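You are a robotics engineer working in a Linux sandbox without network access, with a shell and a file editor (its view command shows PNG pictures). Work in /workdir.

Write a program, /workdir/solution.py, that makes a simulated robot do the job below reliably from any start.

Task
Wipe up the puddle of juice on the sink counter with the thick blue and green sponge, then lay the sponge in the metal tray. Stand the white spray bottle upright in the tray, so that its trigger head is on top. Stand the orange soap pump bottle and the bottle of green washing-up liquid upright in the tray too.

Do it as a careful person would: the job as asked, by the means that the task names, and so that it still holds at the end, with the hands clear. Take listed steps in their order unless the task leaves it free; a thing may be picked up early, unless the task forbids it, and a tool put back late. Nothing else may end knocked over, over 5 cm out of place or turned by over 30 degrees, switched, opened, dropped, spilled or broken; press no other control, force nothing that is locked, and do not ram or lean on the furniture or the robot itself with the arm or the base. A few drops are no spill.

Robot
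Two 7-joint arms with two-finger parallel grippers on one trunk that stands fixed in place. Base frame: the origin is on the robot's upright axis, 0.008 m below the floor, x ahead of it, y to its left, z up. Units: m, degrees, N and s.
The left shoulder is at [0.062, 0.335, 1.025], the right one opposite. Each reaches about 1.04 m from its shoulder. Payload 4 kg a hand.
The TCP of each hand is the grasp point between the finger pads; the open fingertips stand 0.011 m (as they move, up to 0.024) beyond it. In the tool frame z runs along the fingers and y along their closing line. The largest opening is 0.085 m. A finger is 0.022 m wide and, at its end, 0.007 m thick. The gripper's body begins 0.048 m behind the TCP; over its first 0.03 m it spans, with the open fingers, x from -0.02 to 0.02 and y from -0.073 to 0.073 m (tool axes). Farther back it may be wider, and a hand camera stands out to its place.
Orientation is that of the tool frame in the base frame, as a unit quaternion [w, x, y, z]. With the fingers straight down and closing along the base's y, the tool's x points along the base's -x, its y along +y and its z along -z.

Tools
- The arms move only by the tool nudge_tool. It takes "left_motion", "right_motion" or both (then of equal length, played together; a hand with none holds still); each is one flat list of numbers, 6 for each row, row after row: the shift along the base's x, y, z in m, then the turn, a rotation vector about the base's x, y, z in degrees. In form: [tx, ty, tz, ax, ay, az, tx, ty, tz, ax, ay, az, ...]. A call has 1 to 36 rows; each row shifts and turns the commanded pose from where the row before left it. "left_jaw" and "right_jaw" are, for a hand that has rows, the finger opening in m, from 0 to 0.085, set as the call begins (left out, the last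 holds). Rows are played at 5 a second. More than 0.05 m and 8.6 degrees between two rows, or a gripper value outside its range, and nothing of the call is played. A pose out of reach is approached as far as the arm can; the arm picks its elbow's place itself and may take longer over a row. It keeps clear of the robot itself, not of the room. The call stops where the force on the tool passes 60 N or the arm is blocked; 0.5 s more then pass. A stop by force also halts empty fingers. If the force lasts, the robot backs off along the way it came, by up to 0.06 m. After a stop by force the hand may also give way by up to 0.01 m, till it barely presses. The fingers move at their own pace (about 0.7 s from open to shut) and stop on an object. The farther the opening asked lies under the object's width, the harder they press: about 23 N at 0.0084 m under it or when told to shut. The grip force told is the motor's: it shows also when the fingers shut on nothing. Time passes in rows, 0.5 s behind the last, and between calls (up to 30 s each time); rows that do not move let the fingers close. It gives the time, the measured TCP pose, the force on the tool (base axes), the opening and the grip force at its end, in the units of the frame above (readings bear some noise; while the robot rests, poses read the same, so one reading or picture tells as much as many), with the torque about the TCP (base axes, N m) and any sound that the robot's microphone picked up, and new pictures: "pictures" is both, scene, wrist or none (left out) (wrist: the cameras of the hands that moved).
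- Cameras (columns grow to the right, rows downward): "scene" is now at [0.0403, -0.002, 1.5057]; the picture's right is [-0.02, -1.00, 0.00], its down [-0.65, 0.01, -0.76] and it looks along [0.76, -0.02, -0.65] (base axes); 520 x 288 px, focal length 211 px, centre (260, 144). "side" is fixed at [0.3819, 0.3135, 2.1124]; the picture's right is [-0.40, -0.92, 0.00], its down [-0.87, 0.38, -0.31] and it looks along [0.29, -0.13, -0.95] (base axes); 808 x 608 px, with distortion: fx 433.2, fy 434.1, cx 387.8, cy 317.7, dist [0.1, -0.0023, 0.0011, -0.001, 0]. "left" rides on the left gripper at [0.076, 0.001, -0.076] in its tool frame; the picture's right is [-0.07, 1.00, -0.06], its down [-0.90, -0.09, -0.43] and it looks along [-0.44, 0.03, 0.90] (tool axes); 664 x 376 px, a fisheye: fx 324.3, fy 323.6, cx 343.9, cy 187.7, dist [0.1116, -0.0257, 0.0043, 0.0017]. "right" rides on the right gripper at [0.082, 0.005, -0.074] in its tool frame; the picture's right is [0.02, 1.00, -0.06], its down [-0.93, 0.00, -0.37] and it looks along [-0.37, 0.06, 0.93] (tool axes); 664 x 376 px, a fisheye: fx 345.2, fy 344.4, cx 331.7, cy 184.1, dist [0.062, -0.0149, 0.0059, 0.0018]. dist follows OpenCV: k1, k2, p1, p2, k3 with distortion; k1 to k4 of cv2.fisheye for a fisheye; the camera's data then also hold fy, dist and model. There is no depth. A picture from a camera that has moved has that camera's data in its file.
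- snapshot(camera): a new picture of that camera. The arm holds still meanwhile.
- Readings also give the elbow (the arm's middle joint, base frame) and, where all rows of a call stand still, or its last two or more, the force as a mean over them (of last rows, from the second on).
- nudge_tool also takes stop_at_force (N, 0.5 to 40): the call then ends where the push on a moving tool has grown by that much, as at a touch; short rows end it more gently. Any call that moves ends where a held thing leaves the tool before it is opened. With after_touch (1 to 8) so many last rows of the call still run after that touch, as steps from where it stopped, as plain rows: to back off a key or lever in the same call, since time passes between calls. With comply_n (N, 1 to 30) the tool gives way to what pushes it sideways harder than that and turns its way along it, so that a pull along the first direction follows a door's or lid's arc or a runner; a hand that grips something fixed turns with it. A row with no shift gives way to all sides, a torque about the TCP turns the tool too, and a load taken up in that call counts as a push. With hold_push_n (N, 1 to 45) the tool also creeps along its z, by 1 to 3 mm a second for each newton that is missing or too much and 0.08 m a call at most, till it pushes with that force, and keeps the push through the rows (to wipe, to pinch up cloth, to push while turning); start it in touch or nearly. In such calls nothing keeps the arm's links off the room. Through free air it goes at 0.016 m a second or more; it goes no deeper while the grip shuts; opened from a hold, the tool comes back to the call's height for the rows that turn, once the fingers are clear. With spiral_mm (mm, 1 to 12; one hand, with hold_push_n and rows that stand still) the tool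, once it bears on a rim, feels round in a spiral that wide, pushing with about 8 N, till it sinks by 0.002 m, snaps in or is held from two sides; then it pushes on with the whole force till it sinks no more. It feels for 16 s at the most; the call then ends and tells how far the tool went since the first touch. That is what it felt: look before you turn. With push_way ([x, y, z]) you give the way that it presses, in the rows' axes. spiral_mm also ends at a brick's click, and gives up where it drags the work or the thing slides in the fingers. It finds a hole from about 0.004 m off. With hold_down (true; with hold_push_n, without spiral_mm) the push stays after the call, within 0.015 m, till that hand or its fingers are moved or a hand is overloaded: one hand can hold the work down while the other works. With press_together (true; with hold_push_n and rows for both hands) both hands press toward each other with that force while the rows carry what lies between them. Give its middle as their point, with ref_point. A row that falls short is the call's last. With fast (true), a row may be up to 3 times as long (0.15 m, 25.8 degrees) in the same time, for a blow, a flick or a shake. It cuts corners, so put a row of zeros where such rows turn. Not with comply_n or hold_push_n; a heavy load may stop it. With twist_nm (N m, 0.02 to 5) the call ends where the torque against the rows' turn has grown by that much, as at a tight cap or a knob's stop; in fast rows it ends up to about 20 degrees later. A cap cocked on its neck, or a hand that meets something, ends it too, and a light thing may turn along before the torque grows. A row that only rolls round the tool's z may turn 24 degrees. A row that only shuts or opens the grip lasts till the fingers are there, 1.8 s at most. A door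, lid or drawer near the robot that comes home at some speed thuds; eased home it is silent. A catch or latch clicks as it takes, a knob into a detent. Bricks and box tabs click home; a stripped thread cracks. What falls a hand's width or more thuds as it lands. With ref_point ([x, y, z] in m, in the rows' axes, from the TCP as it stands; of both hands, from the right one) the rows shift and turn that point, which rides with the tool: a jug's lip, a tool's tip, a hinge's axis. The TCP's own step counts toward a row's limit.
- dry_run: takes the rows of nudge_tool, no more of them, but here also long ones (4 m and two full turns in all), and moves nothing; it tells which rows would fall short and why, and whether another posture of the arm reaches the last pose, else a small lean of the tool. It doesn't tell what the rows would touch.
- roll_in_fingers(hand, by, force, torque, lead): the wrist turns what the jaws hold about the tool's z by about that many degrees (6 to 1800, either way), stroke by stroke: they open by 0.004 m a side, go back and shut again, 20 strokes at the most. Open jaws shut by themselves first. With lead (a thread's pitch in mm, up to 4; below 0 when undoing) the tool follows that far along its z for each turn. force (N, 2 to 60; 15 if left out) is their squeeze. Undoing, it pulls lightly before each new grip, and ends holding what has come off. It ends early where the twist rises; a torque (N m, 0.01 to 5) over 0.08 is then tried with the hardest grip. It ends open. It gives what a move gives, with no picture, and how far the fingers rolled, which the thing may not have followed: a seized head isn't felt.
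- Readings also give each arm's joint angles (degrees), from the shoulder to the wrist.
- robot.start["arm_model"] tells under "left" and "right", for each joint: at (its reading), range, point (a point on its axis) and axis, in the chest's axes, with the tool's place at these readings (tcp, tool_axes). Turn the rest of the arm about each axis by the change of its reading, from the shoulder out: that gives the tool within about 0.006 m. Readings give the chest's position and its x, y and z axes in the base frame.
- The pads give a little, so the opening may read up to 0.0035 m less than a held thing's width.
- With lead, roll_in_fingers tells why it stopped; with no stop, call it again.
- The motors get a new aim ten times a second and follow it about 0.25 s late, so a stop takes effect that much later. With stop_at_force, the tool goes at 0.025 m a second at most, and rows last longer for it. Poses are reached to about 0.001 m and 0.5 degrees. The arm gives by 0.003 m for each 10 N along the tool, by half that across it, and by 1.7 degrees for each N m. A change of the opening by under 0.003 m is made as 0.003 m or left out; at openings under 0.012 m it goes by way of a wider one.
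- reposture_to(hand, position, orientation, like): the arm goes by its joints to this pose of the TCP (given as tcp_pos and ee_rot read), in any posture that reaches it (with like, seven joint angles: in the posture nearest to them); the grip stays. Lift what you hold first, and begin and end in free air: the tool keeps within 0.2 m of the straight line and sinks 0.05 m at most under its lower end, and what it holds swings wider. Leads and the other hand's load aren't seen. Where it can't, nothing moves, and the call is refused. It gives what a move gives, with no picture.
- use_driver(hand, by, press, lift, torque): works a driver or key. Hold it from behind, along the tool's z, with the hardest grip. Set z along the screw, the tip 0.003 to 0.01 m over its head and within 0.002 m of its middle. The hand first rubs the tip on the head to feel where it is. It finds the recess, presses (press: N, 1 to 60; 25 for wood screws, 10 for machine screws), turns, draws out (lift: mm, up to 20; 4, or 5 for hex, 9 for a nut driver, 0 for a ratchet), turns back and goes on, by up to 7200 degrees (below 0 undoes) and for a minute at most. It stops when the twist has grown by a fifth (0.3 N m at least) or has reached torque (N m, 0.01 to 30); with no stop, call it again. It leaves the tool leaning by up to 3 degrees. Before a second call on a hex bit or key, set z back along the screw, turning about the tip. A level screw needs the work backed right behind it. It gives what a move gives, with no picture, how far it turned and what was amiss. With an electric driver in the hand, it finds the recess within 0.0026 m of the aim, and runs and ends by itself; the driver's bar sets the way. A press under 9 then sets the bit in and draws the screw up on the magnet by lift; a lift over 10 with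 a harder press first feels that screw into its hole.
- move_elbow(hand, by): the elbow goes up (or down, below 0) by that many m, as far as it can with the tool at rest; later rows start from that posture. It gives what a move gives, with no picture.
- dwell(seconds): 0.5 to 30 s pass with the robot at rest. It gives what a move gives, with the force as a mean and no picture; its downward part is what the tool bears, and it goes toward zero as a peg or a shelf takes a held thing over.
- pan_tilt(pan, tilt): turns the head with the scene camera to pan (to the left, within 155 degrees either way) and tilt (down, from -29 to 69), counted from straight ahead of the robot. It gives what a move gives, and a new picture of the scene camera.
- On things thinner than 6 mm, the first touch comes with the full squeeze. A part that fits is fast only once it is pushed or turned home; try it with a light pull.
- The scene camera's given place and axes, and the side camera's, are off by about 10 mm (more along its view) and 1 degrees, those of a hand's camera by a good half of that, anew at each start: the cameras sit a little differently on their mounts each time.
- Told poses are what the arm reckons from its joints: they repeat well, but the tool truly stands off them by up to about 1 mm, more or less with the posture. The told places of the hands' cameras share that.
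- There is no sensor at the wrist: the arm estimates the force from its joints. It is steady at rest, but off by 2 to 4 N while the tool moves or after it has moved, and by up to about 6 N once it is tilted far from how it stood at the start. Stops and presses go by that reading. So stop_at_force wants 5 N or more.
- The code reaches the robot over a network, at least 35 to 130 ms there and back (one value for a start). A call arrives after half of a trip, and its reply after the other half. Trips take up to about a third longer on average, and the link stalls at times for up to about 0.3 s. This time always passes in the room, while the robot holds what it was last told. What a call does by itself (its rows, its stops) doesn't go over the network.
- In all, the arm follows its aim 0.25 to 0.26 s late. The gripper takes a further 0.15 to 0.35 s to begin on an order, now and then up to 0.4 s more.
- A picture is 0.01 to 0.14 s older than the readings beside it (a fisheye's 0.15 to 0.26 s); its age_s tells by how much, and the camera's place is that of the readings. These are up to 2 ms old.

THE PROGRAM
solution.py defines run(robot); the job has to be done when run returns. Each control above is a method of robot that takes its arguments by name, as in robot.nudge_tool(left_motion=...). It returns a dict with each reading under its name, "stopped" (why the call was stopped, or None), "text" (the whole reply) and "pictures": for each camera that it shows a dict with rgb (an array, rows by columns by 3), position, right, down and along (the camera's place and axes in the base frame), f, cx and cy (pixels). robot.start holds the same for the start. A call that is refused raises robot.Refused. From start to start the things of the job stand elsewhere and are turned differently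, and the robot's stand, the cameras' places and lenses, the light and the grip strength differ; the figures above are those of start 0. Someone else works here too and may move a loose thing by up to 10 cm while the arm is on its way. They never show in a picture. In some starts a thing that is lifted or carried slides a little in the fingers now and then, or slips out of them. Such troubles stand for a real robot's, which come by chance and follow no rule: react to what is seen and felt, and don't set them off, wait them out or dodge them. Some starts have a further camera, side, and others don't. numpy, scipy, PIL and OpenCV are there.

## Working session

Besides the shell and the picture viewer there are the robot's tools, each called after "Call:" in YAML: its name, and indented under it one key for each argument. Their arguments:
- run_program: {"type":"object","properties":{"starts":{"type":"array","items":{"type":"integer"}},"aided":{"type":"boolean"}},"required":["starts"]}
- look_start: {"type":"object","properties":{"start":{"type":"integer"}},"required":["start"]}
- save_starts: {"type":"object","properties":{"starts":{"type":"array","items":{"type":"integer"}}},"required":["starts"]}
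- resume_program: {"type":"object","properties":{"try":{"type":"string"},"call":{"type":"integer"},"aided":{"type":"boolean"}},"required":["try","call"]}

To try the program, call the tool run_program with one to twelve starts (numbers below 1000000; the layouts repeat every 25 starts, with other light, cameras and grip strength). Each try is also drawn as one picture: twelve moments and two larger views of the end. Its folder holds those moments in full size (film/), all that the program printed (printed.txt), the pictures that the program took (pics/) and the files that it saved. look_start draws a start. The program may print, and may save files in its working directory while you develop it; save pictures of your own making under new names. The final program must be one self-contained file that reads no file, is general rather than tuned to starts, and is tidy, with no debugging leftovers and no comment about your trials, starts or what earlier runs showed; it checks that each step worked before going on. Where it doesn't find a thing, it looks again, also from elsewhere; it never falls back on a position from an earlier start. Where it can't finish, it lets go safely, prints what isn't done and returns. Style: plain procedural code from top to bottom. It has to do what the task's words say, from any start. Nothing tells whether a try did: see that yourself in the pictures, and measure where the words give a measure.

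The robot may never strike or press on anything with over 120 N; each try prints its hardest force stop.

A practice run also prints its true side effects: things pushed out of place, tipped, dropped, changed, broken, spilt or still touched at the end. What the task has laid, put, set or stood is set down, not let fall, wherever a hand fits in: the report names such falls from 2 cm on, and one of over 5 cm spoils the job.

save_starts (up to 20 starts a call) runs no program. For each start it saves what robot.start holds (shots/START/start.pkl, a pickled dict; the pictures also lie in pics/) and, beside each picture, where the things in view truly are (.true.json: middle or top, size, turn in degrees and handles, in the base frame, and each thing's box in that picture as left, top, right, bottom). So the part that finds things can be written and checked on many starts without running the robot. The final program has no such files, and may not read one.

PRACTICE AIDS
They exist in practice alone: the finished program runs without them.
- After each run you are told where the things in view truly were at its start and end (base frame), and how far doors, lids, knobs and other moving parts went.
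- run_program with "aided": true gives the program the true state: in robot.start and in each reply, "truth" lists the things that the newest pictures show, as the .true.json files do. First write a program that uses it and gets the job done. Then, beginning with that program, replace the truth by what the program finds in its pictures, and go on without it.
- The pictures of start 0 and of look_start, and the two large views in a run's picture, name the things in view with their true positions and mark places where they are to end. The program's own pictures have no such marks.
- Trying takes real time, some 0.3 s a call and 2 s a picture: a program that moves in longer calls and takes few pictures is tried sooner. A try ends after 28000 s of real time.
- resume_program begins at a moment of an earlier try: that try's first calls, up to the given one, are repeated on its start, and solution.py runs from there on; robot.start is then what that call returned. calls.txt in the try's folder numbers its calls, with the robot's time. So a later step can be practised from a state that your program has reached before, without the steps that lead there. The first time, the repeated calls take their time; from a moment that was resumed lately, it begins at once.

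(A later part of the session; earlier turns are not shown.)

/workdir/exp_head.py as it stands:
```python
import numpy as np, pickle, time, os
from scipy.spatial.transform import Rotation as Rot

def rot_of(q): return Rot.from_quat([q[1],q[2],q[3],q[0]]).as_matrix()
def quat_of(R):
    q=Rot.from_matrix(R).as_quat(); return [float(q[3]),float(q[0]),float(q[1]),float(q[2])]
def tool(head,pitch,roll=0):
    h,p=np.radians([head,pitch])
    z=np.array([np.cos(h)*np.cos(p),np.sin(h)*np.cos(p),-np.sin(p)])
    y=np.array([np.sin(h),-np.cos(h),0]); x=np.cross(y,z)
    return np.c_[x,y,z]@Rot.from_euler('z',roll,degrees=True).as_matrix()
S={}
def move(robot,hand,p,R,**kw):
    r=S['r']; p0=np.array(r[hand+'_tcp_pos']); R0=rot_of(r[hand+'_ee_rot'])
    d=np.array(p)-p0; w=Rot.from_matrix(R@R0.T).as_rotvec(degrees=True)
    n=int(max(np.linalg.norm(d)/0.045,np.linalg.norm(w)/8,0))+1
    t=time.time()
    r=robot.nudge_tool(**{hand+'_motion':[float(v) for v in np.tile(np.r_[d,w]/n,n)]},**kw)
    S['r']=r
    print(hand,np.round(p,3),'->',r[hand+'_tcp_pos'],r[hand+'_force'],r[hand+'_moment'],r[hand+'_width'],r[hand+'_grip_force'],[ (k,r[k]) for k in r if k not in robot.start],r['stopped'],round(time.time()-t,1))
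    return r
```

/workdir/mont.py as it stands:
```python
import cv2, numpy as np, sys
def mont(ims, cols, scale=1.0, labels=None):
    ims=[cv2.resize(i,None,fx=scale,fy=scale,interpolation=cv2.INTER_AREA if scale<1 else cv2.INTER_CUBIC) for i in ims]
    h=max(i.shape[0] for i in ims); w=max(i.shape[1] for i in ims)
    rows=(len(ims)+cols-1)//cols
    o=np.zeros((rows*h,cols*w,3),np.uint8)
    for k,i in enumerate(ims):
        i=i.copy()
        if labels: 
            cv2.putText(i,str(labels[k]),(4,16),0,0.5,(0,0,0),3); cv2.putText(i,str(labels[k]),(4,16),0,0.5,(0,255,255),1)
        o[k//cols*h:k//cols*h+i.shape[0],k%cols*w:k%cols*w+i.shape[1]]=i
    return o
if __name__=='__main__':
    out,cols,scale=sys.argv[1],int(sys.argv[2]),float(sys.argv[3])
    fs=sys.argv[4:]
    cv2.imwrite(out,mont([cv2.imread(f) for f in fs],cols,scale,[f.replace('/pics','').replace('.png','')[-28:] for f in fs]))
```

```bash
cd /workdir && sed -e 's/\[("[a-z]* joints allow[^)]*)\]*//' runs/003_start0/printed.txt | cut -c1-260 | grep -v '^right_\|^chest\|^left_' | head -50;  P=runs/003_start0/pics; ls $P | grep png | tr '\n' ' '; python3 mont.py v/a.png 4 0.7 $(ls $P/*.png | grep -v 000_ | head -16)
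```

```text
left [0.519 0.515 1.06 ] -> [0.5193, 0.5153, 1.0613] [-0.4, -0.2, -0.4] [-0.01, -0.03, -0.05] 0.0853 0.0  None 4.6
left [0.519 0.515 0.959] -> [0.5188, 0.5142, 0.9584] [0.6, -0.1, -0.8] [-0.01, 0.03, 0.0] 0.0853 0.1  None 2.2
left [0.519 0.515 0.959] -> [0.5194, 0.5159, 0.9608] [0.0, -0.9, 2.2] [0.13, 0.03, 0.0] 0.0481 6.7  None 6.1
left [0.519 0.515 1.018] -> [0.5189, 0.5144, 1.0169] [-0.3, -0.3, -1.4] [0.05, -0.31, 0.08] 0.0476 5.1  None 4.8
left [0.6   0.46  0.973] -> [0.5996, 0.4597, 0.9713] [-1.3, -0.3, -0.5] [0.07, -0.22, 0.16] 0.0476 5.1  None 10.4
left [0.6   0.46  0.943] -> [0.6001, 0.4598, 0.9622] [-0.6, -1.4, 1.5] [0.29, -0.24, 0.19] 0.0481 6.1 , ('stopped in row 1 (left hand)', "the force on the tool changed by as much as was asked; the commanded pose now lies on the row's line, as far along as the 
, 38.7]
left joints allow a turn about the tool's z of: [190.0, -220.0]
head pan, tilt: [-1.2, 40.4]
stopped in row 1 (left hand): the force on the tool changed by as much as was asked; the commanded pose now lies on the row's line, as far along as the tool got clock: 22.0
lef
[-0.6, -1.5, 1.5] [0.6, 0.4598, 0.9622]
[-0.2, 3.5, 3.8] [0.6002, 0.3825, 0.9584] 0.0481 None 24.5 
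[-0.6, 3.9, 6.5] [0.5999, 0.3028, 0.9562] 0.0484 None 25.9 
left [0.6   0.3   1.028] -> [0.5997, 0.2972, 1.0241] [-0.3, -0.3, -2.2] [0.12, -0.25, 0.2] 0.0476 5.0  None 4.9
left [0.53  0.37  1.128] -> [0.5302, 0.3708, 1.1279] [0.9, -0.5, -2.0] [0.19, -0.25, 0.34] 0.0476 5.6  None 10.2
left [0.57  0.46  0.973] -> [0.57, 0.4591, 0.9729] [-1.1, -1.4, -0.8] [0.24, -0.26, 0.01] 0.0476 5.6  None 8.9
left [0.57  0.46  0.943] -> [0.5704, 0.4596, 0.9625] [-0.2, -0.6, 0.3] [0.1, -0.1, 0.25] 0.0481 6.3 , ('stopped in row 1 (left hand)', "the force on the tool changed by as much as was asked; the commanded pose now lies on the row's line, as far along as the to
[-0.3, -6.2, 7.6] [0.6309, 0.4558, 0.9553] 0.0484 None 36.6
left [0.63  0.46  1.028] -> [0.6282, 0.4641, 1.0226] [-1.1, 0.3, -1.6] [-0.04, -0.23, 0.0] 0.0476 5.0  None 4.9
left [0.53  0.37  1.128] -> [0.5301, 0.3702, 1.1275] [-0.2, -1.0, -0.7] [0.53, -0.29, 0.39] 0.0476 5.5  None 10.2
left [ 0.55  -0.06   1.048] -> [0.5507, -0.0601, 1.0491] [-0.7, -1.4, -1.4] [0.29, -0.1, 0.1] 0.0476 4.9  None 13.8
left [ 0.55  -0.08   0.978] -> [0.5501, -0.08, 0.9781] [-1.0, -0.7, 0.4] [0.18, -0.17, 0.07] 0.0476 5.7  None 4.6
left [ 0.55  -0.08   0.943] -> [0.5499, -0.0811, 0.9657] [-1.2, 0.4, 1.8] [0.0, -0.16, 0.11] 0.0481 6.2 , ('stopped in row 1 (left hand)', "the force on the tool changed by as much as was asked; the commanded pose now lies on the row's line, as far along as th
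left [ 0.55  -0.081  0.966] -> [0.5498, -0.0801, 0.9648] [-0.8, -0.9, -0.9] [0.09, -0.25, 0.05] 0.0848 0.0  None 6.4
left [ 0.55  -0.08   1.128] -> [0.5503, -0.0806, 1.0775] [-0.7, -0.8, -1.5] [0.31, -0.13, 0.18] 0.0848 0.1 [('left hand out of reach, approached as far as the arm can', 'row 3 (row 3: joint 4, 6 at its end (1 is at the shoulder); short by 0.01 m and 0.0 degree
right [ 0.617 -0.547  1.17 ] -> [0.6168, -0.5475, 1.1708] [3.6, 1.5, 0.7] [-0.22, 0.82, -0.17] 0.0603 0.1  None 4.1
right [ 0.703 -0.474  1.129] -> [0.7028, -0.4741, 1.129] [2.7, -1.3, 1.3] [-0.27, 0.8, -0.03] 0.0601 0.0  None 3.7
right [ 0.703 -0.474  1.129] -> [0.704, -0.4742, 1.129] [1.5, -1.0, 3.2] [-0.32, 0.78, -0.11] 0.0325 23.2  None 4.8
right [ 0.703 -0.474  1.179] -> [0.7035, -0.4724, 1.1788] [4.7, -0.6, -6.6] [-0.01, 0.8, 0.05] 0.0348 23.1  None 3.5
right [ 0.697 -0.128  1.179] -> [0.6975, -0.129, 1.1782] [1.6, -0.8, -7.0] [-0.3, 0.95, -0.27] 0.0348 22.6  None 5.7
right [ 0.697 -0.128  1.144] -> [0.6937, -0.1221, 1.1608] [0.2, 3.6, 17.9] [-0.23, 0.45, 0.09] 0.0348 22.7  None 2.4
right [ 0.697 -0.128  1.114] -> [0.693, -0.1209, 1.1598] [2.7, -0.6, -3.7] [-0.14, 0.78, 0.0] 0.0341 22.8 , ('stopped in row 1 (right hand)', "the force on the tool changed by as much as was asked; the commanded pose now lies on the row's line, as far along as
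right [ 0.693 -0.121  1.16 ] -> [0.6921, -0.1203, 1.1586] [2.3, 0.1, 3.2] [-0.51, 0.78, -0.08] 0.0601 0.4  None 4.6
right [ 0.661 -0.209  1.194] -> [0.6604, -0.2096, 1.1955] [2.1, 0.1, 1.0] [-0.2, 0.79, -0.39] 0.0595 0.1  None 4.3
right [ 0.661 -0.209  1.314] -> [0.6625, -0.2088, 1.3123] [1.2, -0.1, 2.3] [-0.53, 0.85, -0.3] 0.0595 0.0  None 5.8
left [0.829 0.151 1.113] -> [0.8286, 0.1514, 1.1124] [0.2, 0.3, -0.3] [0.21, -0.19, 0.41] 0.0699 0.1  None 5.0
left [0.934 0.125 1.062] -> [0.9343, 0.125, 1.0618] [0.1, 1.2, -0.7] [0.25, -0.38, 0.39] 0.0699 0.1  None 2.7
left [0.934 0.125 1.062] -> [0.934, 0.125, 1.0633] [0.5, 0.3, -0.2] [0.34, -0.53, 0.51] 0.026 23.1  None 3.1
left [0.934 0.125 1.112] -> [0.9339, 0.1249, 1.1101] [-0.8, 1.3, -3.6] [0.06, -0.34, 0.21] 0.026 23.0  None 3.7
left [0.733 0.033 1.112] -> [0.7326, 0.0334, 1.1115] [0.3, 0.0, -2.9] [0.22, -0.01, 0.33] 0.026 22.7  None 6.2
left [0.733 0.033 1.077] -> [0.733, 0.0335, 1.0778] [-0.8, 0.6, -2.8] [0.16, -0.31, 0.36] 0.0255 22.4  None 2.4
left [0.733 0.033 1.047] -> [0.7334, 0.0338, 1.0677] [-0.6, 0.2, -1.3] [0.24, -0.48, 0.43] 0.0255 23.1 , ('stopped in row 1 (left hand)', "the force on the tool changed by as much as was asked; the commanded pose now lies on the row's line, as far along as the
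left [0.733 0.034 1.068] -> [0.7333, 0.0333, 1.068] [0.0, 0.2, -0.4] [0.31, -0.32, 0.34] 0.0705 0.0  None 3.5
left [0.651 0.072 1.11 ] -> [0.6512, 0.072, 1.1091] [0.1, 0.6, -1.1] [0.19, -0.21, 0.4] 0.0705 0.1  None 3.1
left [0.651 0.072 1.23 ] -> [0.6505, 0.0727, 1.2304] [0.7, 0.3, -1.2] [0.25, -0.31, 0.16] 0.0705 0.0  None 4.5
left [0.849 0.364 1.173] -> [0.8494, 0.3634, 1.1734] [0.8, -0.2, -0.9] [0.45, -0.32, 0.37] 0.0705 0.0  None 4.7
left [0.958 0.368 1.122] -> [0.9574, 0.3673, 1.1222] [0.3, -1.2, -1.5] [0.45, -0.38, 0.58] 0.0705 0.1  None 4.1
left [0.958 0.368 1.122] -> [0.9575, 0.3679, 1.1217] [-0.7, -0.3, 0.9] [0.29, -0.23, 0.37] 0.0312 22.9  None 5.1
left [0.958 0.368 1.172] -> [0.9586, 0.3677, 1.1703] [0.5, 0.1, -4.0] [0.43, -0.03, 0.47] 0.0312 22.5  None 5.3
000_left.png 000_right.png 000_scene.png 000_side.png 005_left.png 007_left.png 010_left.png 010_scene.png 013_right.png 017_right.png 019_left.png 026_left.png 032_left.png 036_right.png 037_right.png 039_right.png 040_right.png 040_scene.png 041_right.png 041_scene.png 045_right.png 050_left.png 051_left.png 052_left.png 053_left.png 053_scene.png 054_left.png 054_scene.png 058_left.png 061_left.png 062_left.png 064_left.png 065_left.png 065_scene.png 066_left.png 066_scene.png 070_left.png 073_scene.png 
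```

View /workdir/v/a.png

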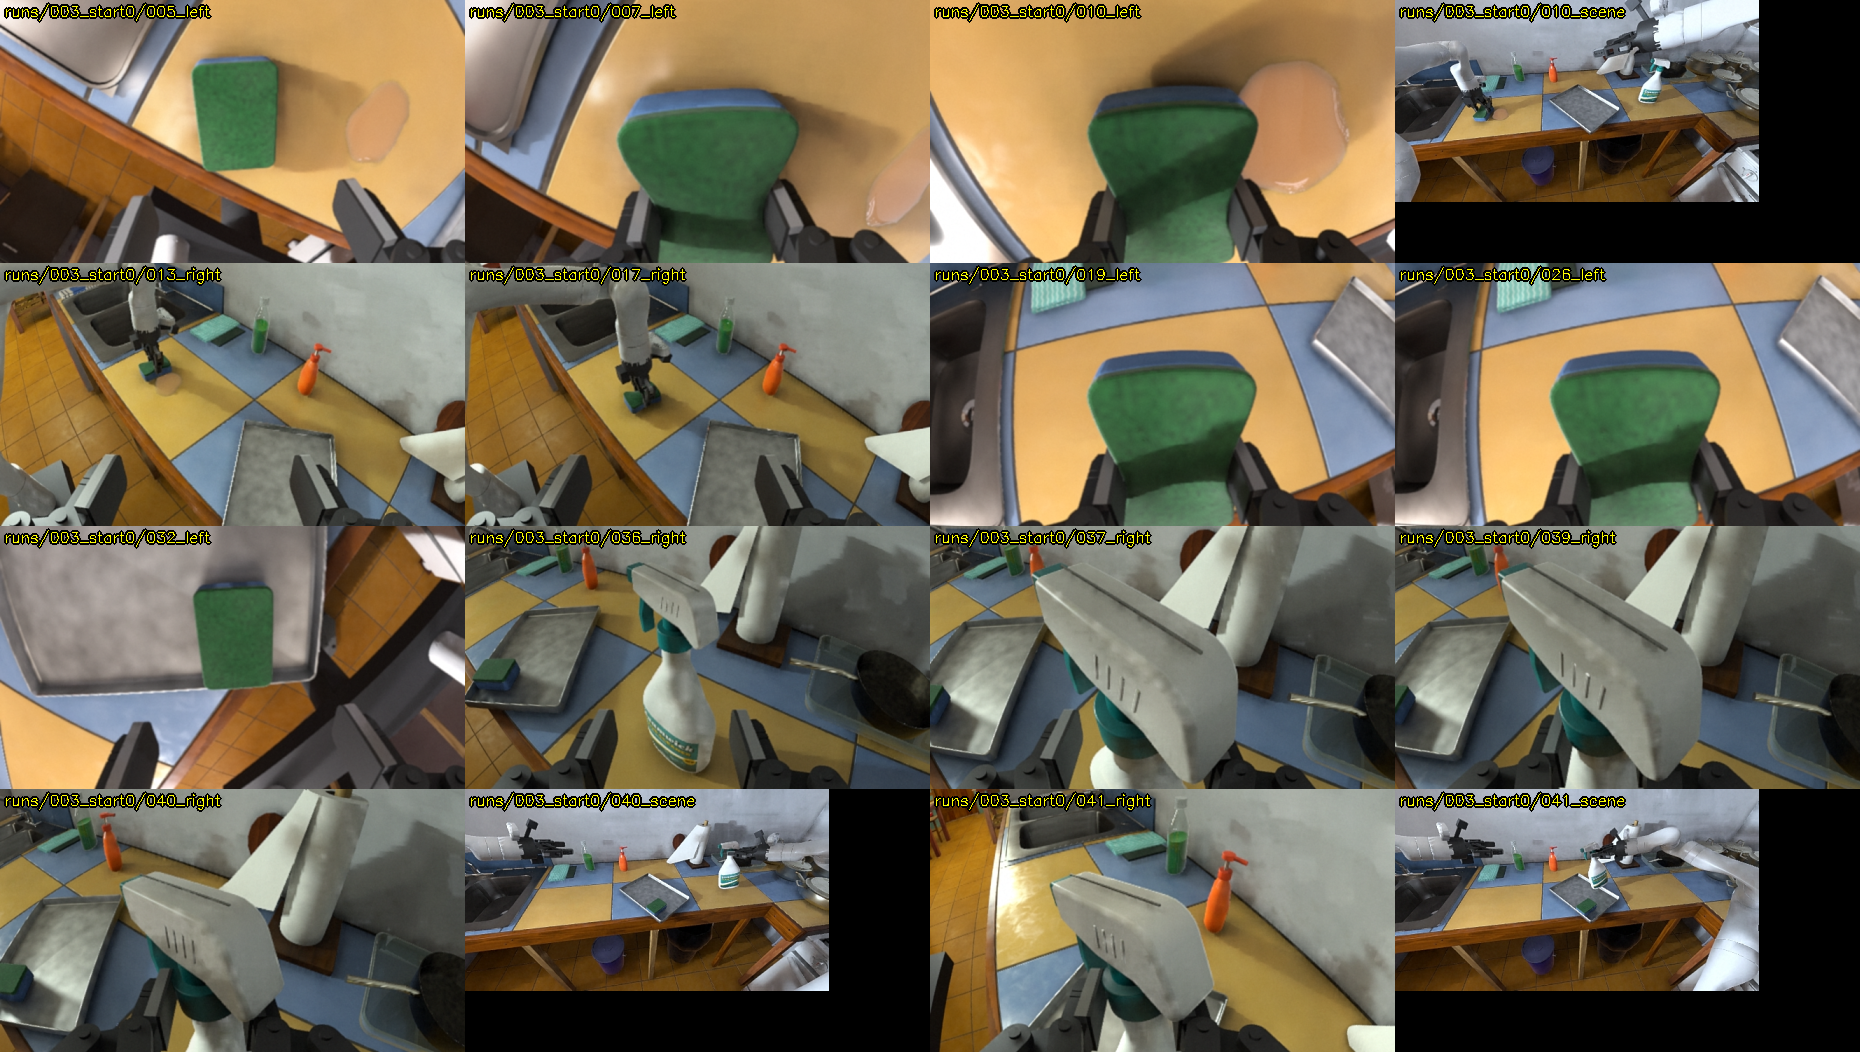

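```bash
cd /workdir && P=runs/003_start0/pics; ls runs/003_start0/film; python3 - <<'E'
import cv2
from mont import mont
P='runs/003_start0/pics/'
ims=[cv2.imread(P+f+'.png') for f in['039_right','040_right','045_right','053_left','065_left']]
a=cv2.imread(P+'041_scene.png')[60:170,230:320]; b=cv2.imread(P+'040_scene.png')[60:170,330:420]
import numpy as np
ims.append(cv2.resize(np.hstack([b,a]),None,fx=3.4,fy=3.4,interpolation=cv2.INTER_CUBIC))
cv2.imwrite('v/a.png',mont(ims,3,0.85))
E
```

```text
00_0s.png
01_13s.png
02_20s.png
03_32s.png
04_43s.png
05_60s.png
06_70s.png
07_86s.png
08_93s.png
09_103s.png
10_115s.png
11_115s.png
```

View /workdir/v/a.png

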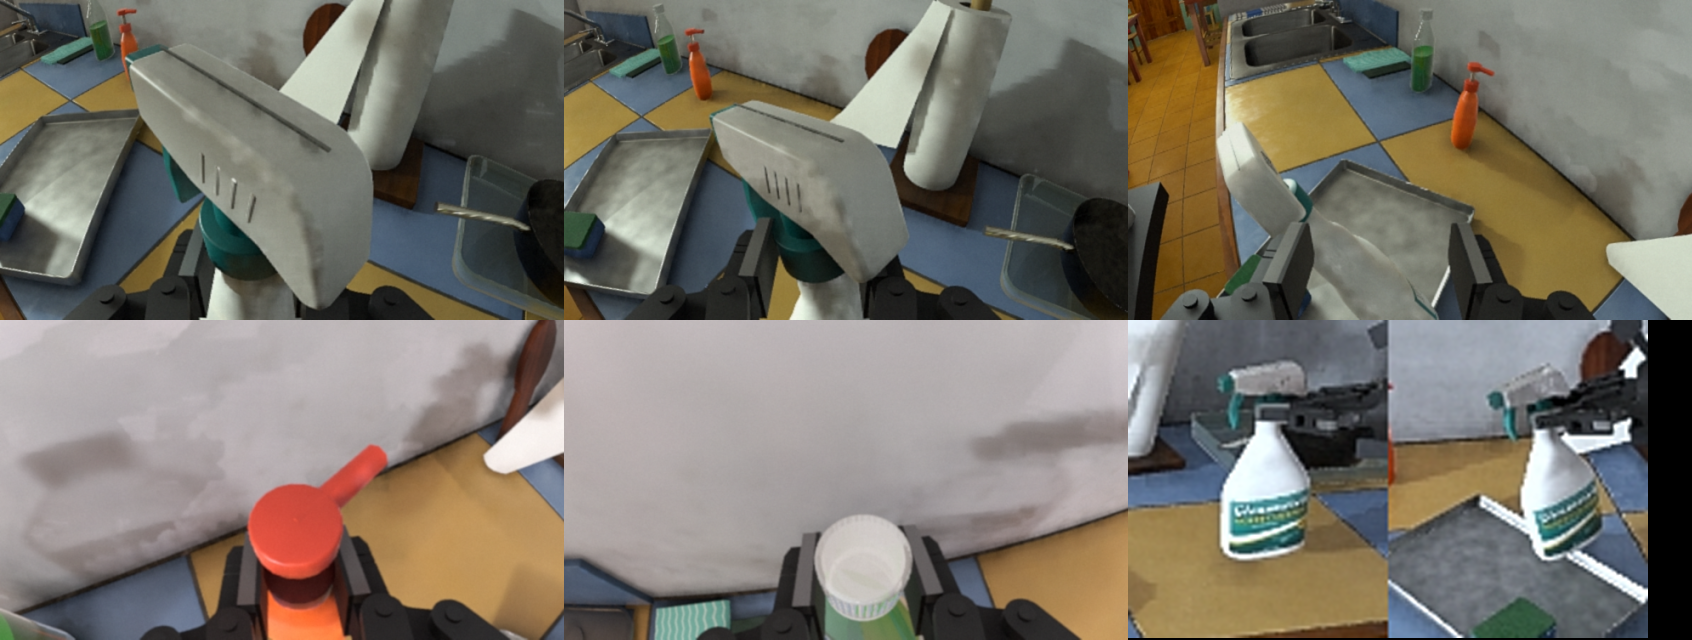

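```bash
cd /workdir && python3 - <<'E'
head=open('exp_head.py').read().replace("    print(hand,","    if 0: print(hand,")
open('solution.py','w').write(head+'''
def tr(r,n='spray bottle'):
    for o in r['truth']:
        if o['name']==n: return o
def run(robot):
    S['r']=robot.start; o=tr(robot.start); z0=o['foot_top_z'][0]; yaw=o['yaw']
    xy=np.array(o['centre'][:2])+0.003*np.array([np.cos(np.radians(yaw)),np.sin(np.radians(yaw))])
    noz=(yaw+360)%360-180
    H='right'
    S['r']=robot.reposture_to(hand='right',position=[0.5,-0.45,1.36],orientation=quat_of(tool(0,30)),like=[0,0,0,60,0,70,0])
    print(noz,xy)
    def test(h,head,pitch,op=0.07,dep=0.009):
        R=tool(head,pitch); p=np.array([*xy,z0+h])-R[:,2]*dep
        move(robot,H,p-R[:,2]*0.08,R,right_jaw=op)
        move(robot,H,p,R)
        r=move(robot,H,p,R,right_jaw=0,**({} if 'seen' in S else {'pictures':'wrist'})); S['seen']=1
        def rep(r,tag):
            o=tr(r); t=tr(r,'spray bottle trigger')
            print('  ',tag,np.round(np.array(r['right_tcp_pos'])-p,4),r['right_width'],r['right_grip_force'],r['right_force'],o and (o['centre'],o['yaw'],o['tilt']),t and t['now'],r['stopped'] and r['stopped'][:20])
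        print(h,head,pitch); rep(r,'shut')
        rep(move(robot,H,p+[0,0,0.04],R),'up')
        move(robot,H,p+[0.0,0.06,0.05],R)
        rep(move(robot,H,p+[0,0,0.04],R),'back')
        r=move(robot,H,p+[0,0,-0.01],R,stop_at_force=8); rep(r,'down')
        q=np.array(r[H+'_tcp_pos'])
        move(robot,H,q,R,right_jaw=op)
        r=move(robot,H,q-R[:,2]*0.08,R); o=tr(r)
        if o: xy[:]=np.array(o['centre'][:2])+0.003*np.array([np.cos(np.radians(yaw)),np.sin(np.radians(yaw))])
    hd=float(np.clip(noz,-40,40))
    test(0.218,hd,20)
    test(0.198,hd,20)
    test(0.195,hd,0)
    test(0.218,hd,0)
    if abs(noz)<40:
        test(0.12,noz,10,0.085,-0.0)
        move(robot,H,np.array(S['r']['right_tcp_pos'])+[0,0,0.2],tool(noz,40))
        test(0.255,noz,50)
''')
E
```

```text
(no output)
```

Call:
run_program:
  starts: [0,5]
  aided: true

```text
start 0: the program ran to its end; ended at 61 s after 37 calls; force stops 0; side effects: sponge was laid on the spill, not wiped over it; picture: runs/004_start0/film.png
truly, at the start (base frame, m): sponge middle [0.519, 0.515, 0.944]; baking tray middle [0.66, -0.072, 0.94], turned -138.0 degrees; spray bottle middle [0.71, -0.466, 1.062], turned -96.0 degrees; hand soap bottle middle [0.942, 0.123, 0.997], turned 60.0 degrees; washing-up liquid bottle middle [0.966, 0.368, 1.029], turned -132.0 degrees
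truly, at the end (base frame, m): sponge middle [0.519, 0.515, 0.944]; baking tray middle [0.66, -0.072, 0.94], turned -138.0 degrees; spray bottle middle [0.69, -0.491, 1.062], turned -133.0 degrees; hand soap bottle middle [0.942, 0.123, 0.997], turned 60.0 degrees; washing-up liquid bottle middle [0.966, 0.368, 1.029], turned -132.0 degrees; spray bottle trigger middle [0.715, -0.464, 1.153], turned to -0.0 degrees (shut 0.0, open 20.0); paper towel roll middle [1.033, -0.426, 1.08], turned -173.0 degrees
truly, parts that move: spray bottle trigger turns from 0 (shut) to 20 (open) degrees: -0 at the start, -0 to -0 on the way, -0 at the end; hanging paper towel turns from 0 (shut) to 50 (open) degrees: -0 at the start, -0 to -0 on the way, -0 at the end
84.0 [ 0.70968641 -0.46898357]
0.218 40.0 20
   shut [-0.0007 -0.0005  0.0005] 0.0429 15.3 [1.3, 2.4, 1.7] ([0.704, -0.465, 1.063], -114.0, 1) -0.0 None
   up [0.0007 0.0001 0.0416] 0.0276 13.6 [2.9, -1.8, 4.9] ([0.696, -0.493, 1.064], -139.0, 5) -0.0 stopped in row 1 (ri
   back [-0.      0.0003  0.0437] 0.0265 21.4 [2.7, 0.2, -3.8] ([0.691, -0.485, 1.063], -139.0, 1) -0.0 None
   down [0.0002 0.0003 0.0436] 0.0265 21.9 [4.4, 0.6, -2.6] ([0.691, -0.485, 1.063], -139.0, 0) -0.0 stopped in row 1 (ri
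0.198 40.0 20
   shut [0.0001 0.0006 0.0002] 0.0325 23.1 [2.4, 2.2, 1.1] ([0.692, -0.486, 1.063], -139.0, 0) -0.0 None
   up [0.0006 0.0012 0.04  ] 0.0325 22.8 [4.4, -1.0, -7.1] ([0.693, -0.486, 1.102], -139.0, 0) -0.0 None
   back [-0.0008 -0.0005  0.0402] 0.0325 23.1 [2.7, -0.4, -7.4] ([0.691, -0.488, 1.103], -139.0, 1) -0.0 None
   down [-0.0003  0.0004  0.0006] 0.0325 22.4 [2.7, 0.3, -3.4] ([0.691, -0.487, 1.063], -139.0, 1) -0.0 stopped in row 2 (ri
0.195 40.0 0
   shut [-0.0003  0.0003  0.0003] 0.0296 22.8 [2.3, 1.3, 1.1] ([0.691, -0.489, 1.063], -139.0, 1) -0.0 None
   up [0.0001 0.0006 0.0408] 0.0296 22.7 [2.9, 0.3, -6.8] ([0.691, -0.489, 1.103], -139.0, 0) -0.0 None
   back [-0.0008  0.0005  0.0387] 0.0296 23.0 [2.3, -0.4, -6.8] ([0.689, -0.49, 1.1], -135.0, 0) -0.0 None
   down [0.0006 0.0001 0.0013] 0.0296 22.6 [2.1, 0.5, -2.0] ([0.691, -0.49, 1.063], -135.0, 0) -0.0 stopped in row 2 (ri
0.218 40.0 0
   shut [ 0.0001  0.0004 -0.0009] 0.0325 23.1 [3.7, -0.2, 0.5] ([0.69, -0.49, 1.063], -135.0, 0) -0.0 None
   up [ 0.0002 -0.0004  0.0383] 0.0325 22.4 [2.6, -0.1, -8.0] ([0.69, -0.491, 1.102], -134.0, 0) -0.0 None
   back [0.0001 0.0006 0.0406] 0.0325 22.5 [3.6, 0.2, -6.6] ([0.691, -0.489, 1.098], -132.0, 0) -0.0 None
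   down [-0.0004 -0.0003  0.0049] 0.0325 23.3 [3.2, 0.6, -2.8] ([0.69, -0.49, 1.063], -132.0, 0) -0.0 stopped in row 2 (ri

start 5: the program ran to its end; ended at 92 s after 56 calls; force stops 0; side effects: sponge was laid on the spill, not wiped over it; picture: runs/004_start5/film.png
truly, at the start (base frame, m): sponge middle [0.627, 0.445, 0.929]; baking tray middle [0.691, -0.042, 0.926], turned -152.0 degrees; spray bottle middle [0.73, -0.549, 1.047], turned 166.0 degrees; hand soap bottle middle [0.986, 0.096, 0.981], turned 170.0 degrees; washing-up liquid bottle middle [0.814, 0.367, 1.014], turned -92.0 degrees
truly, at the end (base frame, m): sponge middle [0.627, 0.445, 0.929]; baking tray middle [0.691, -0.042, 0.926], turned -152.0 degrees; spray bottle middle [0.736, -0.547, 1.047], turned 166.0 degrees; hand soap bottle middle [0.986, 0.096, 0.981], turned 170.0 degrees; washing-up liquid bottle middle [0.814, 0.367, 1.014], turned -92.0 degrees; spray bottle trigger middle [0.772, -0.555, 1.138], turned to -0.0 degrees (shut 0.0, open 20.0); paper towel roll middle [0.92, -0.548, 1.072], turned 177.0 degrees; hanging paper towel middle [0.928, -0.433, 1.056], turned to -0.0 degrees (shut 0.0, open 50.0); paper towel stand middle [0.914, -0.554, 1.078], turned 173.0 degrees; wooden paddle middle [1.004, -0.424, 1.014], turned -93.0 degrees
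truly, parts that move: spray bottle trigger turns from 0 (shut) to 20 (open) degrees: -0 at the start, -0 to -0 on the way, -0 at the end; hanging paper towel turns from 0 (shut) to 50 (open) degrees: -0 at the start, -0 to -0 on the way, -0 at the end
 0.0401] 0.0329 29.1 [0.8, -0.3, -10.8] ([0.731, -0.547, 1.087], 166.0, 1) -0.0 None
   down [0.0003 0.001  0.0003] 0.0329 29.4 [2.4, 0.5, -6.8] ([0.731, -0.548, 1.047], 166.0, 0) -0.0 stopped in row 2 (ri
0.198 -14.0 20
   shut [-0.0003 -0.0003  0.0006] 0.0326 29.1 [1.0, 0.6, 0.8] ([0.731, -0.548, 1.047], 166.0, 0) -0.0 None
   up [-0.0003 -0.0009  0.0368] 0.0326 28.6 [0.8, -0.7, -10.3] ([0.731, -0.548, 1.083], 165.0, 0) -0.0 None
   back [0.0003 0.0003 0.0399] 0.0326 29.0 [0.9, -0.8, -9.8] ([0.733, -0.548, 1.086], 165.0, 1) -0.0 None
   down [0.0002 0.0002 0.0008] 0.0326 29.3 [2.3, 0.0, -6.3] ([0.733, -0.548, 1.048], 165.0, 1) -0.0 stopped in row 2 (ri
0.195 -14.0 0
   shut [-0.0003  0.0001 -0.0002] 0.03 28.7 [0.0, -2.3, -3.1] ([0.734, -0.548, 1.047], 165.0, 0) -0.0 None
   up [ 0.0003 -0.      0.0393] 0.03 29.2 [1.1, -1.1, -11.8] ([0.735, -0.548, 1.087], 165.0, 0) -0.0 None
   back [-0.0003  0.0006  0.0405] 0.03 28.4 [1.3, -0.3, -10.5] ([0.735, -0.547, 1.088], 165.0, 1) -0.0 None
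   down [0.0004 0.001  0.0026] 0.0296 28.8 [2.0, 0.0, -6.8] ([0.735, -0.547, 1.047], 163.0, 0) -0.0 stopped in row 2 (ri
0.218 -14.0 0
   shut [0.0001 0.0004 0.0004] 0.0329 29.0 [0.0, -2.5, -2.3] ([0.735, -0.545, 1.048], 163.0, 1) -0.0 None
   up [0.0002 0.0009 0.0396] 0.0329 28.8 [1.7, 0.8, -11.3] ([0.735, -0.544, 1.086], 163.0, 1) -0.0 None
   back [-0.0006  0.001   0.0402] 0.0329 28.4 [1.3, -0.4, -10.5] ([0.735, -0.545, 1.088], 163.0, 1) -0.0 None
   down [ 0.0013 -0.0004  0.0005] 0.0329 28.4 [0.6, -1.5, -7.0] ([0.737, -0.546, 1.048], 163.0, 1) -0.0 stopped in row 2 (ri
0.12 -14.0 10
   shut [-0.0004 -0.      0.0008] 0.0551 28.7 [0.6, -0.4, -2.9] ([0.736, -0.548, 1.047], 163.0, 0) -0.0 None
   up [ 0.0004 -0.0007  0.0388] 0.0551 29.2 [0.8, -0.5, -10.8] ([0.737, -0.548, 1.085], 163.0, 1) -0.0 None
   back [0.0007 0.0004 0.0402] 0.0551 28.1 [1.9, -0.3, -10.8] ([0.737, -0.547, 1.086], 163.0, 1) -0.0 None
   down [0.     0.0002 0.001 ] 0.0551 29.1 [0.5, -1.4, -7.0] ([0.737, -0.547, 1.047], 163.0, 0) -0.0 stopped in row 2 (ri
0.255 -14.0 50
   shut [0.0004 0.0006 0.0004] 0.0241 28.7 [0.8, -1.6, -1.1] ([0.737, -0.547, 1.047], 166.0, 0) -0.0 None
   up [ 0.0001 -0.0014  0.0365] 0.0241 28.4 [-0.3, -0.6, -8.1] ([0.736, -0.547, 1.083], 166.0, 0) -0.0 None
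   back [-0.0001  0.0002  0.0395] 0.0241 29.5 [0.5, 0.1, -8.7] ([0.737, -0.547, 1.083], 166.0, 0) -0.0 None
   down [-0.0003 -0.0003  0.0037] 0.0241 28.9 [1.3, -0.3, -6.8] ([0.736, -0.547, 1.047], 166.0, 0) -0.0 stopped in row 2 (ri
```

```bash
cd /workdir; cat runs/004*/printed.txt | head -22;  cat runs/005*/printed.txt | head -12
```

```text
84.0 [ 0.70968641 -0.46898357]
0.218 40.0 20
   shut [-0.0007 -0.0005  0.0005] 0.0429 15.3 [1.3, 2.4, 1.7] ([0.704, -0.465, 1.063], -114.0, 1) -0.0 None
   up [0.0007 0.0001 0.0416] 0.0276 13.6 [2.9, -1.8, 4.9] ([0.696, -0.493, 1.064], -139.0, 5) -0.0 stopped in row 1 (ri
   back [-0.      0.0003  0.0437] 0.0265 21.4 [2.7, 0.2, -3.8] ([0.691, -0.485, 1.063], -139.0, 1) -0.0 None
   down [0.0002 0.0003 0.0436] 0.0265 21.9 [4.4, 0.6, -2.6] ([0.691, -0.485, 1.063], -139.0, 0) -0.0 stopped in row 1 (ri
0.198 40.0 20
   shut [0.0001 0.0006 0.0002] 0.0325 23.1 [2.4, 2.2, 1.1] ([0.692, -0.486, 1.063], -139.0, 0) -0.0 None
   up [0.0006 0.0012 0.04  ] 0.0325 22.8 [4.4, -1.0, -7.1] ([0.693, -0.486, 1.102], -139.0, 0) -0.0 None
   back [-0.0008 -0.0005  0.0402] 0.0325 23.1 [2.7, -0.4, -7.4] ([0.691, -0.488, 1.103], -139.0, 1) -0.0 None
   down [-0.0003  0.0004  0.0006] 0.0325 22.4 [2.7, 0.3, -3.4] ([0.691, -0.487, 1.063], -139.0, 1) -0.0 stopped in row 2 (ri
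0.195 40.0 0
   shut [-0.0003  0.0003  0.0003] 0.0296 22.8 [2.3, 1.3, 1.1] ([0.691, -0.489, 1.063], -139.0, 1) -0.0 None
   up [0.0001 0.0006 0.0408] 0.0296 22.7 [2.9, 0.3, -6.8] ([0.691, -0.489, 1.103], -139.0, 0) -0.0 None
   back [-0.0008  0.0005  0.0387] 0.0296 23.0 [2.3, -0.4, -6.8] ([0.689, -0.49, 1.1], -135.0, 0) -0.0 None
   down [0.0006 0.0001 0.0013] 0.0296 22.6 [2.1, 0.5, -2.0] ([0.691, -0.49, 1.063], -135.0, 0) -0.0 stopped in row 2 (ri
0.218 40.0 0
   shut [ 0.0001  0.0004 -0.0009] 0.0325 23.1 [3.7, -0.2, 0.5] ([0.69, -0.49, 1.063], -135.0, 0) -0.0 None
   up [ 0.0002 -0.0004  0.0383] 0.0325 22.4 [2.6, -0.1, -8.0] ([0.69, -0.491, 1.102], -134.0, 0) -0.0 None
   back [0.0001 0.0006 0.0406] 0.0325 22.5 [3.6, 0.2, -6.6] ([0.691, -0.489, 1.098], -132.0, 0) -0.0 None
   down [-0.0004 -0.0003  0.0049] 0.0325 23.3 [3.2, 0.6, -2.8] ([0.69, -0.49, 1.063], -132.0, 0) -0.0 stopped in row 2 (ri
-14.0 [ 0.72708911 -0.54827423]cat: 'runs/005*/printed.txt': No such file or directory
```

```bash
cd /workdir && python3 - <<'E'
head=open('exp_head.py').read().replace("    print(hand,","    if 0: print(hand,")
open('solution.py','w').write(head+'''
def both(robot,goals,**kw):
    r=S['r']; D={}
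    for h,(p,R) in goals.items():
        D[h]=np.r_[np.array(p)-r[h+'_tcp_pos'],Rot.from_matrix(R@rot_of(r[h+'_ee_rot']).T).as_rotvec(degrees=True)]
    n=int(max(max(np.linalg.norm(d[:3])/0.045,np.linalg.norm(d[3:])/8) for d in D.values()))+1
    S['r']=robot.nudge_tool(**{h+'_motion':[float(v) for v in np.tile(d/n,n)] for h,d in D.items()},**kw)
    e=[np.linalg.norm(np.array(S['r'][h+'_tcp_pos'])-goals[h][0]) for h in goals]
    if max(e)>0.005: print('short',e)
    return S['r']
def run(robot):
    S['r']=r=robot.start; out=[r]
    sh={'left':np.array([0.06,0.33,1.025]),'right':np.array([0.06,-0.33,1.025])}
    g={}
    for h in sh:
        p=np.array(r[h+'_tcp_pos'])-sh[h]; ax=np.cross(p,[0,0,1]); Q=Rot.from_rotvec(ax/np.linalg.norm(ax)*0.35).as_matrix()
        g[h]=(sh[h]+Q@p,Q@rot_of(r[h+'_ee_rot']))
    both(robot,g)
    pan=r['head pan, tilt'][0]
    def pose(h,az,head,pitch,d=0.36,z=1.45):
        return sh[h]*[1,1,0]+[d*np.cos(np.radians(az)),d*np.sin(np.radians(az)),z],tool(head,pitch)
    for h,s in(('left',1),('right',-1)):
        p,R=pose(h,pan+s*25,pan-s*5,36)
        S['r']=robot.reposture_to(hand=h,position=list(map(float,p)),orientation=quat_of(R),like=[-s*(pan+s*25),-20,0,70,0,70,0])
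    r=robot.pan_tilt(pan=pan,tilt=40); S['r']=r; out.append(r)
    out.append(both(robot,{h:pose(h,pan+s*25,pan-s*5,36) for h,s in(('left',1),('right',-1))},pictures='wrist'))
    out.append(both(robot,{h:pose(h,pan-s*15,pan-s*5,48,0.5,1.42) for h,s in(('left',1),('right',-1))},pictures='wrist'))
    pickle.dump(out,open('survey.pkl','wb'))
''')
E
```

```text
(no output)
```

Call:
run_program:
  starts: [0,1,2,3,4,5,6,7,8,9]
  aided: true

```text
start 0: the program ran to its end; ended at 19 s after 6 calls; force stops 0; side effects: sponge was laid on the spill, not wiped over it; picture: runs/005_start0/film.png
truly, at the start (base frame, m): sponge middle [0.519, 0.515, 0.944]; baking tray middle [0.66, -0.072, 0.94], turned -138.0 degrees; spray bottle middle [0.71, -0.466, 1.062], turned -96.0 degrees; hand soap bottle middle [0.942, 0.123, 0.997], turned 60.0 degrees; washing-up liquid bottle middle [0.966, 0.368, 1.029], turned -132.0 degrees
truly, at the end (base frame, m): sponge middle [0.519, 0.515, 0.944]; baking tray middle [0.66, -0.072, 0.94], turned -138.0 degrees; spray bottle middle [0.71, -0.466, 1.062], turned -96.0 degrees; hand soap bottle middle [0.942, 0.123, 0.997], turned 60.0 degrees; washing-up liquid bottle middle [0.966, 0.368, 1.029], turned -132.0 degrees; spray bottle trigger middle [0.713, -0.429, 1.153], turned to -0.0 degrees (shut 0.0, open 20.0)
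truly, parts that move: spray bottle trigger turns from 0 (shut) to 20 (open) degrees: -0 at the start, -0 to -0 on the way, -0 at the end

start 1: the program ran to its end; ended at 22 s after 6 calls; force stops 0; side effects: sponge was laid on the spill, not wiped over it; picture: runs/005_start1/film.png
truly, at the start (base frame, m): sponge middle [0.74, 0.042, 0.929]; baking tray middle [0.494, -0.377, 0.924], turned 128.0 degrees; spray bottle middle [0.231, -0.588, 1.046], turned -8.0 degrees; hand soap bottle middle [0.811, -0.472, 0.981], turned 99.0 degrees; washing-up liquid bottle middle [0.824, -0.611, 1.013], turned -90.0 degrees; spray bottle trigger middle [0.195, -0.583, 1.137], turned to -0.0 degrees (shut 0.0, open 20.0)
truly, at the end (base frame, m): sponge middle [0.74, 0.042, 0.929]; baking tray middle [0.494, -0.377, 0.924], turned 128.0 degrees; spray bottle middle [0.231, -0.588, 1.046], turned -8.0 degrees; hand soap bottle middle [0.811, -0.472, 0.981], turned 99.0 degrees; washing-up liquid bottle middle [0.824, -0.611, 1.013], turned -90.0 degrees; hand soap pump middle [0.816, -0.475, 1.076], slid to -0.0 (shut 0.0, open 0.012); washing-up liquid cap middle [0.824, -0.611, 1.106], turned -90.0 degrees
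truly, parts that move: spray bottle trigger turns from 0 (shut) to 20 (open) degrees: -0 at the start, -0 to -0 on the way, -0 at the end; hand soap pump slides from 0 (shut) to 12 (open) mm: -0 at the start, -0 to -0 on the way, -0 at the end

start 2: the program ran to its end; ended at 22 s after 6 calls; force stops 0; side effects: sponge was laid on the spill, not wiped over it; picture: runs/005_start2/film.png
truly, at the start (base frame, m): sponge middle [0.577, 0.483, 0.942]; baking tray middle [0.667, 0.1, 0.937], turned 178.0 degrees; spray bottle middle [0.508, -0.326, 1.06], turned -62.0 degrees; hand soap bottle middle [0.923, -0.185, 0.994], turned -112.0 degrees; washing-up liquid bottle middle [0.963, 0.101, 1.027], turned -149.0 degrees; spray bottle trigger middle [0.491, -0.293, 1.151], turned to -0.0 degrees (shut 0.0, open 20.0)
truly, at the end (base frame, m): sponge middle [0.577, 0.483, 0.942]; baking tray middle [0.667, 0.1, 0.937], turned 178.0 degrees; spray bottle middle [0.508, -0.326, 1.06], turned -62.0 degrees; hand soap bottle middle [0.923, -0.185, 0.994], turned -112.0 degrees; washing-up liquid bottle middle [0.963, 0.101, 1.027], turned -149.0 degrees; spray bottle trigger middle [0.491, -0.293, 1.151], turned to -0.0 degrees (shut 0.0, open 20.0)
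truly, parts that move: spray bottle trigger turns from 0 (shut) to 20 (open) degrees: -0 at the start, -0 to -0 on the way, -0 at the end

start 3: the program ran to its end; ended at 19 s after 6 calls; force stops 0; side effects: sponge was laid on the spill, not wiped over it; picture: runs/005_start3/film.png
truly, at the start (base frame, m): sponge middle [0.519, 0.536, 0.944]; baking tray middle [0.61, -0.058, 0.941], turned 134.0 degrees; spray bottle middle [0.614, -0.513, 1.062], turned 130.0 degrees; hand soap bottle middle [0.941, 0.174, 0.996], turned -52.0 degrees; washing-up liquid bottle middle [0.747, 0.343, 1.029], turned -109.0 degrees
truly, at the end (base frame, m): sponge middle [0.519, 0.536, 0.944]; baking tray middle [0.61, -0.058, 0.941], turned 134.0 degrees; spray bottle middle [0.614, -0.513, 1.062], turned 130.0 degrees; hand soap bottle middle [0.941, 0.174, 0.996], turned -52.0 degrees; washing-up liquid bottle middle [0.747, 0.343, 1.029], turned -109.0 degrees; washing-up liquid cap middle [0.747, 0.343, 1.122], turned -109.0 degrees; spray bottle trigger middle [0.637, -0.542, 1.152], turned to -0.0 degrees (shut 0.0, open 20.0)
truly, parts that move: spray bottle trigger turns from 0 (shut) to 20 (open) degrees: -0 at the start, -0 to -0 on the way, -0 at the end

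start 4: the program ran to its end; ended at 22 s after 6 calls; force stops 0; side effects: sponge was laid on the spill, not wiped over it; picture: runs/005_start4/film.png
truly, at the start (base frame, m): sponge middle [0.768, 0.444, 0.935]; baking tray middle [0.598, 0.031, 0.931], turned 96.0 degrees; spray bottle middle [0.606, -0.343, 1.053], turned -28.0 degrees; hand soap bottle middle [0.791, 0.171, 0.987], turned 103.0 degrees; washing-up liquid bottle middle [0.912, 0.167, 1.02], turned 86.0 degrees; spray bottle trigger middle [0.573, -0.326, 1.143], turned to -0.0 degrees (shut 0.0, open 20.0)
truly, at the end (base frame, m): sponge middle [0.768, 0.444, 0.935]; baking tray middle [0.598, 0.031, 0.931], turned 96.0 degrees; spray bottle middle [0.606, -0.343, 1.053], turned -28.0 degrees; hand soap bottle middle [0.791, 0.171, 0.987], turned 103.0 degrees; washing-up liquid bottle middle [0.912, 0.167, 1.02], turned 86.0 degrees; spray bottle trigger middle [0.573, -0.326, 1.143], turned to -0.0 degrees (shut 0.0, open 20.0); hand soap pump middle [0.796, 0.169, 1.083], slid to -0.0 (shut 0.0, open 0.012)
truly, parts that move: spray bottle trigger turns from 0 (shut) to 20 (open) degrees: -0 at the start, -0 to -0 on the way, -0 at the end; hand soap pump slides from 0 (shut) to 12 (open) mm: -0 at the start, -0 to -0 on the way, -0 at the end

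start 5: the program ran to its end; ended at 19 s after 6 calls; force stops 0; side effects: sponge was laid on the spill, not wiped over it; picture: runs/005_start5/film.png
truly, at the start (base frame, m): sponge middle [0.627, 0.445, 0.929]; baking tray middle [0.691, -0.042, 0.926], turned -152.0 degrees; spray bottle middle [0.73, -0.549, 1.047], turned 166.0 degrees; hand soap bottle middle [0.986, 0.096, 0.981], turned 170.0 degrees; washing-up liquid bottle middle [0.814, 0.367, 1.014], turned -92.0 degrees
truly, at the end (base frame, m): sponge middle [0.627, 0.445, 0.929]; baking tray middle [0.691, -0.042, 0.926], turned -152.0 degrees; spray bottle middle [0.73, -0.549, 1.047], turned 166.0 degrees; hand soap bottle middle [0.986, 0.096, 0.981], turned 170.0 degrees; washing-up liquid bottle middle [0.814, 0.367, 1.014], turned -92.0 degrees; washing-up liquid cap middle [0.814, 0.367, 1.107], turned -92.0 degrees

start 6: the program ran to its end; ended at 18 s after 6 calls; force stops 0; side effects: sponge was laid on the spill, not wiped over it; picture: runs/005_start6/film.png
truly, at the start (base frame, m): sponge middle [0.581, 0.293, 0.935]; baking tray middle [0.625, -0.213, 0.931], turned 146.0 degrees; spray bottle middle [0.486, -0.85, 1.054], turned 30.0 degrees; hand soap bottle middle [0.879, -0.391, 0.988], turned -3.0 degrees; washing-up liquid bottle middle [0.963, -0.061, 1.021], turned -18.0 degrees
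truly, at the end (base frame, m): sponge middle [0.581, 0.293, 0.935]; baking tray middle [0.625, -0.213, 0.931], turned 146.0 degrees; spray bottle middle [0.486, -0.85, 1.054], turned 30.0 degrees; hand soap bottle middle [0.879, -0.391, 0.988], turned -3.0 degrees; washing-up liquid bottle middle [0.963, -0.061, 1.021], turned -18.0 degrees
truly, parts that move: spray bottle trigger turns from 0 (shut) to 20 (open) degrees: -0 at the start, -0 to -0 on the way, -0 at the end

start 7: the program ran to its end; ended at 19 s after 6 calls; force stops 0; side effects: sponge was laid on the spill, not wiped over it; picture: runs/005_start7/film.png
truly, at the start (base frame, m): sponge middle [0.524, 0.368, 0.929]; baking tray middle [0.647, -0.087, 0.925], turned 55.0 degrees; spray bottle middle [0.675, -0.419, 1.047], turned -69.0 degrees; hand soap bottle middle [0.985, -0.147, 0.981], turned 88.0 degrees; washing-up liquid bottle middle [0.952, 0.301, 1.014], turned 158.0 degrees; spray bottle trigger middle [0.662, -0.385, 1.137], turned to -0.0 degrees (shut 0.0, open 20.0)
truly, at the end (base frame, m): sponge middle [0.524, 0.368, 0.929]; baking tray middle [0.647, -0.087, 0.925], turned 55.0 degrees; spray bottle middle [0.675, -0.419, 1.047], turned -69.0 degrees; hand soap bottle middle [0.985, -0.147, 0.981], turned 88.0 degrees; washing-up liquid bottle middle [0.952, 0.301, 1.014], turned 158.0 degrees; spray bottle trigger middle [0.662, -0.385, 1.137], turned to -0.0 degrees (shut 0.0, open 20.0)
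truly, parts that move: spray bottle trigger turns from 0 (shut) to 20 (open) degrees: -0 at the start, -0 to -0 on the way, -0 at the end

start 8: the program ran to its end; ended at 20 s after 6 calls; force stops 0; side effects: sponge was laid on the spill, not wiped over it; picture: runs/005_start8/film.png
truly, at the start (base frame, m): sponge middle [0.488, 0.48, 0.944]; baking tray middle [0.644, 0.116, 0.94], turned -179.0 degrees; spray bottle middle [0.65, -0.225, 1.062], turned -99.0 degrees; hand soap bottle middle [0.935, -0.008, 0.996], turned 123.0 degrees; washing-up liquid bottle middle [0.927, 0.347, 1.029], turned 54.0 degrees; spray bottle trigger middle [0.656, -0.189, 1.153], turned to -0.0 degrees (shut 0.0, open 20.0)
truly, at the end (base frame, m): sponge middle [0.488, 0.48, 0.944]; baking tray middle [0.644, 0.116, 0.94], turned -179.0 degrees; spray bottle middle [0.65, -0.225, 1.062], turned -99.0 degrees; hand soap bottle middle [0.935, -0.008, 0.996], turned 123.0 degrees; washing-up liquid bottle middle [0.927, 0.347, 1.029], turned 54.0 degrees; spray bottle trigger middle [0.656, -0.189, 1.153], turned to -0.0 degrees (shut 0.0, open 20.0)
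truly, parts that move: spray bottle trigger turns from 0 (shut) to 20 (open) degrees: -0 at the start, -0 to -0 on the way, -0 at the end

start 9: the program ran to its end; ended at 22 s after 6 calls; force stops 0; side effects: sponge was laid on the spill, not wiped over it; picture: runs/005_start9/film.png
truly, at the start (base frame, m): sponge middle [0.758, 0.562, 0.936]; baking tray middle [0.622, -0.048, 0.933], turned 30.0 degrees; spray bottle middle [0.723, -0.358, 1.055], turned 84.0 degrees; hand soap bottle middle [0.951, -0.061, 0.989], turned -138.0 degrees; washing-up liquid bottle middle [0.797, 0.383, 1.022], turned -82.0 degrees
truly, at the end (base frame, m): sponge middle [0.758, 0.562, 0.936]; baking tray middle [0.622, -0.048, 0.933], turned 30.0 degrees; spray bottle middle [0.723, -0.358, 1.055], turned 84.0 degrees; hand soap bottle middle [0.951, -0.061, 0.989], turned -138.0 degrees; washing-up liquid bottle middle [0.797, 0.383, 1.022], turned -82.0 degrees; spray bottle trigger middle [0.719, -0.395, 1.145], turned to -0.0 degrees (shut 0.0, open 20.0); washing-up liquid cap middle [0.797, 0.383, 1.115], turned -82.0 degrees
truly, parts that move: spray bottle trigger turns from 0 (shut) to 20 (open) degrees: -0 at the start, -0 to -0 on the way, -0 at the end
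```

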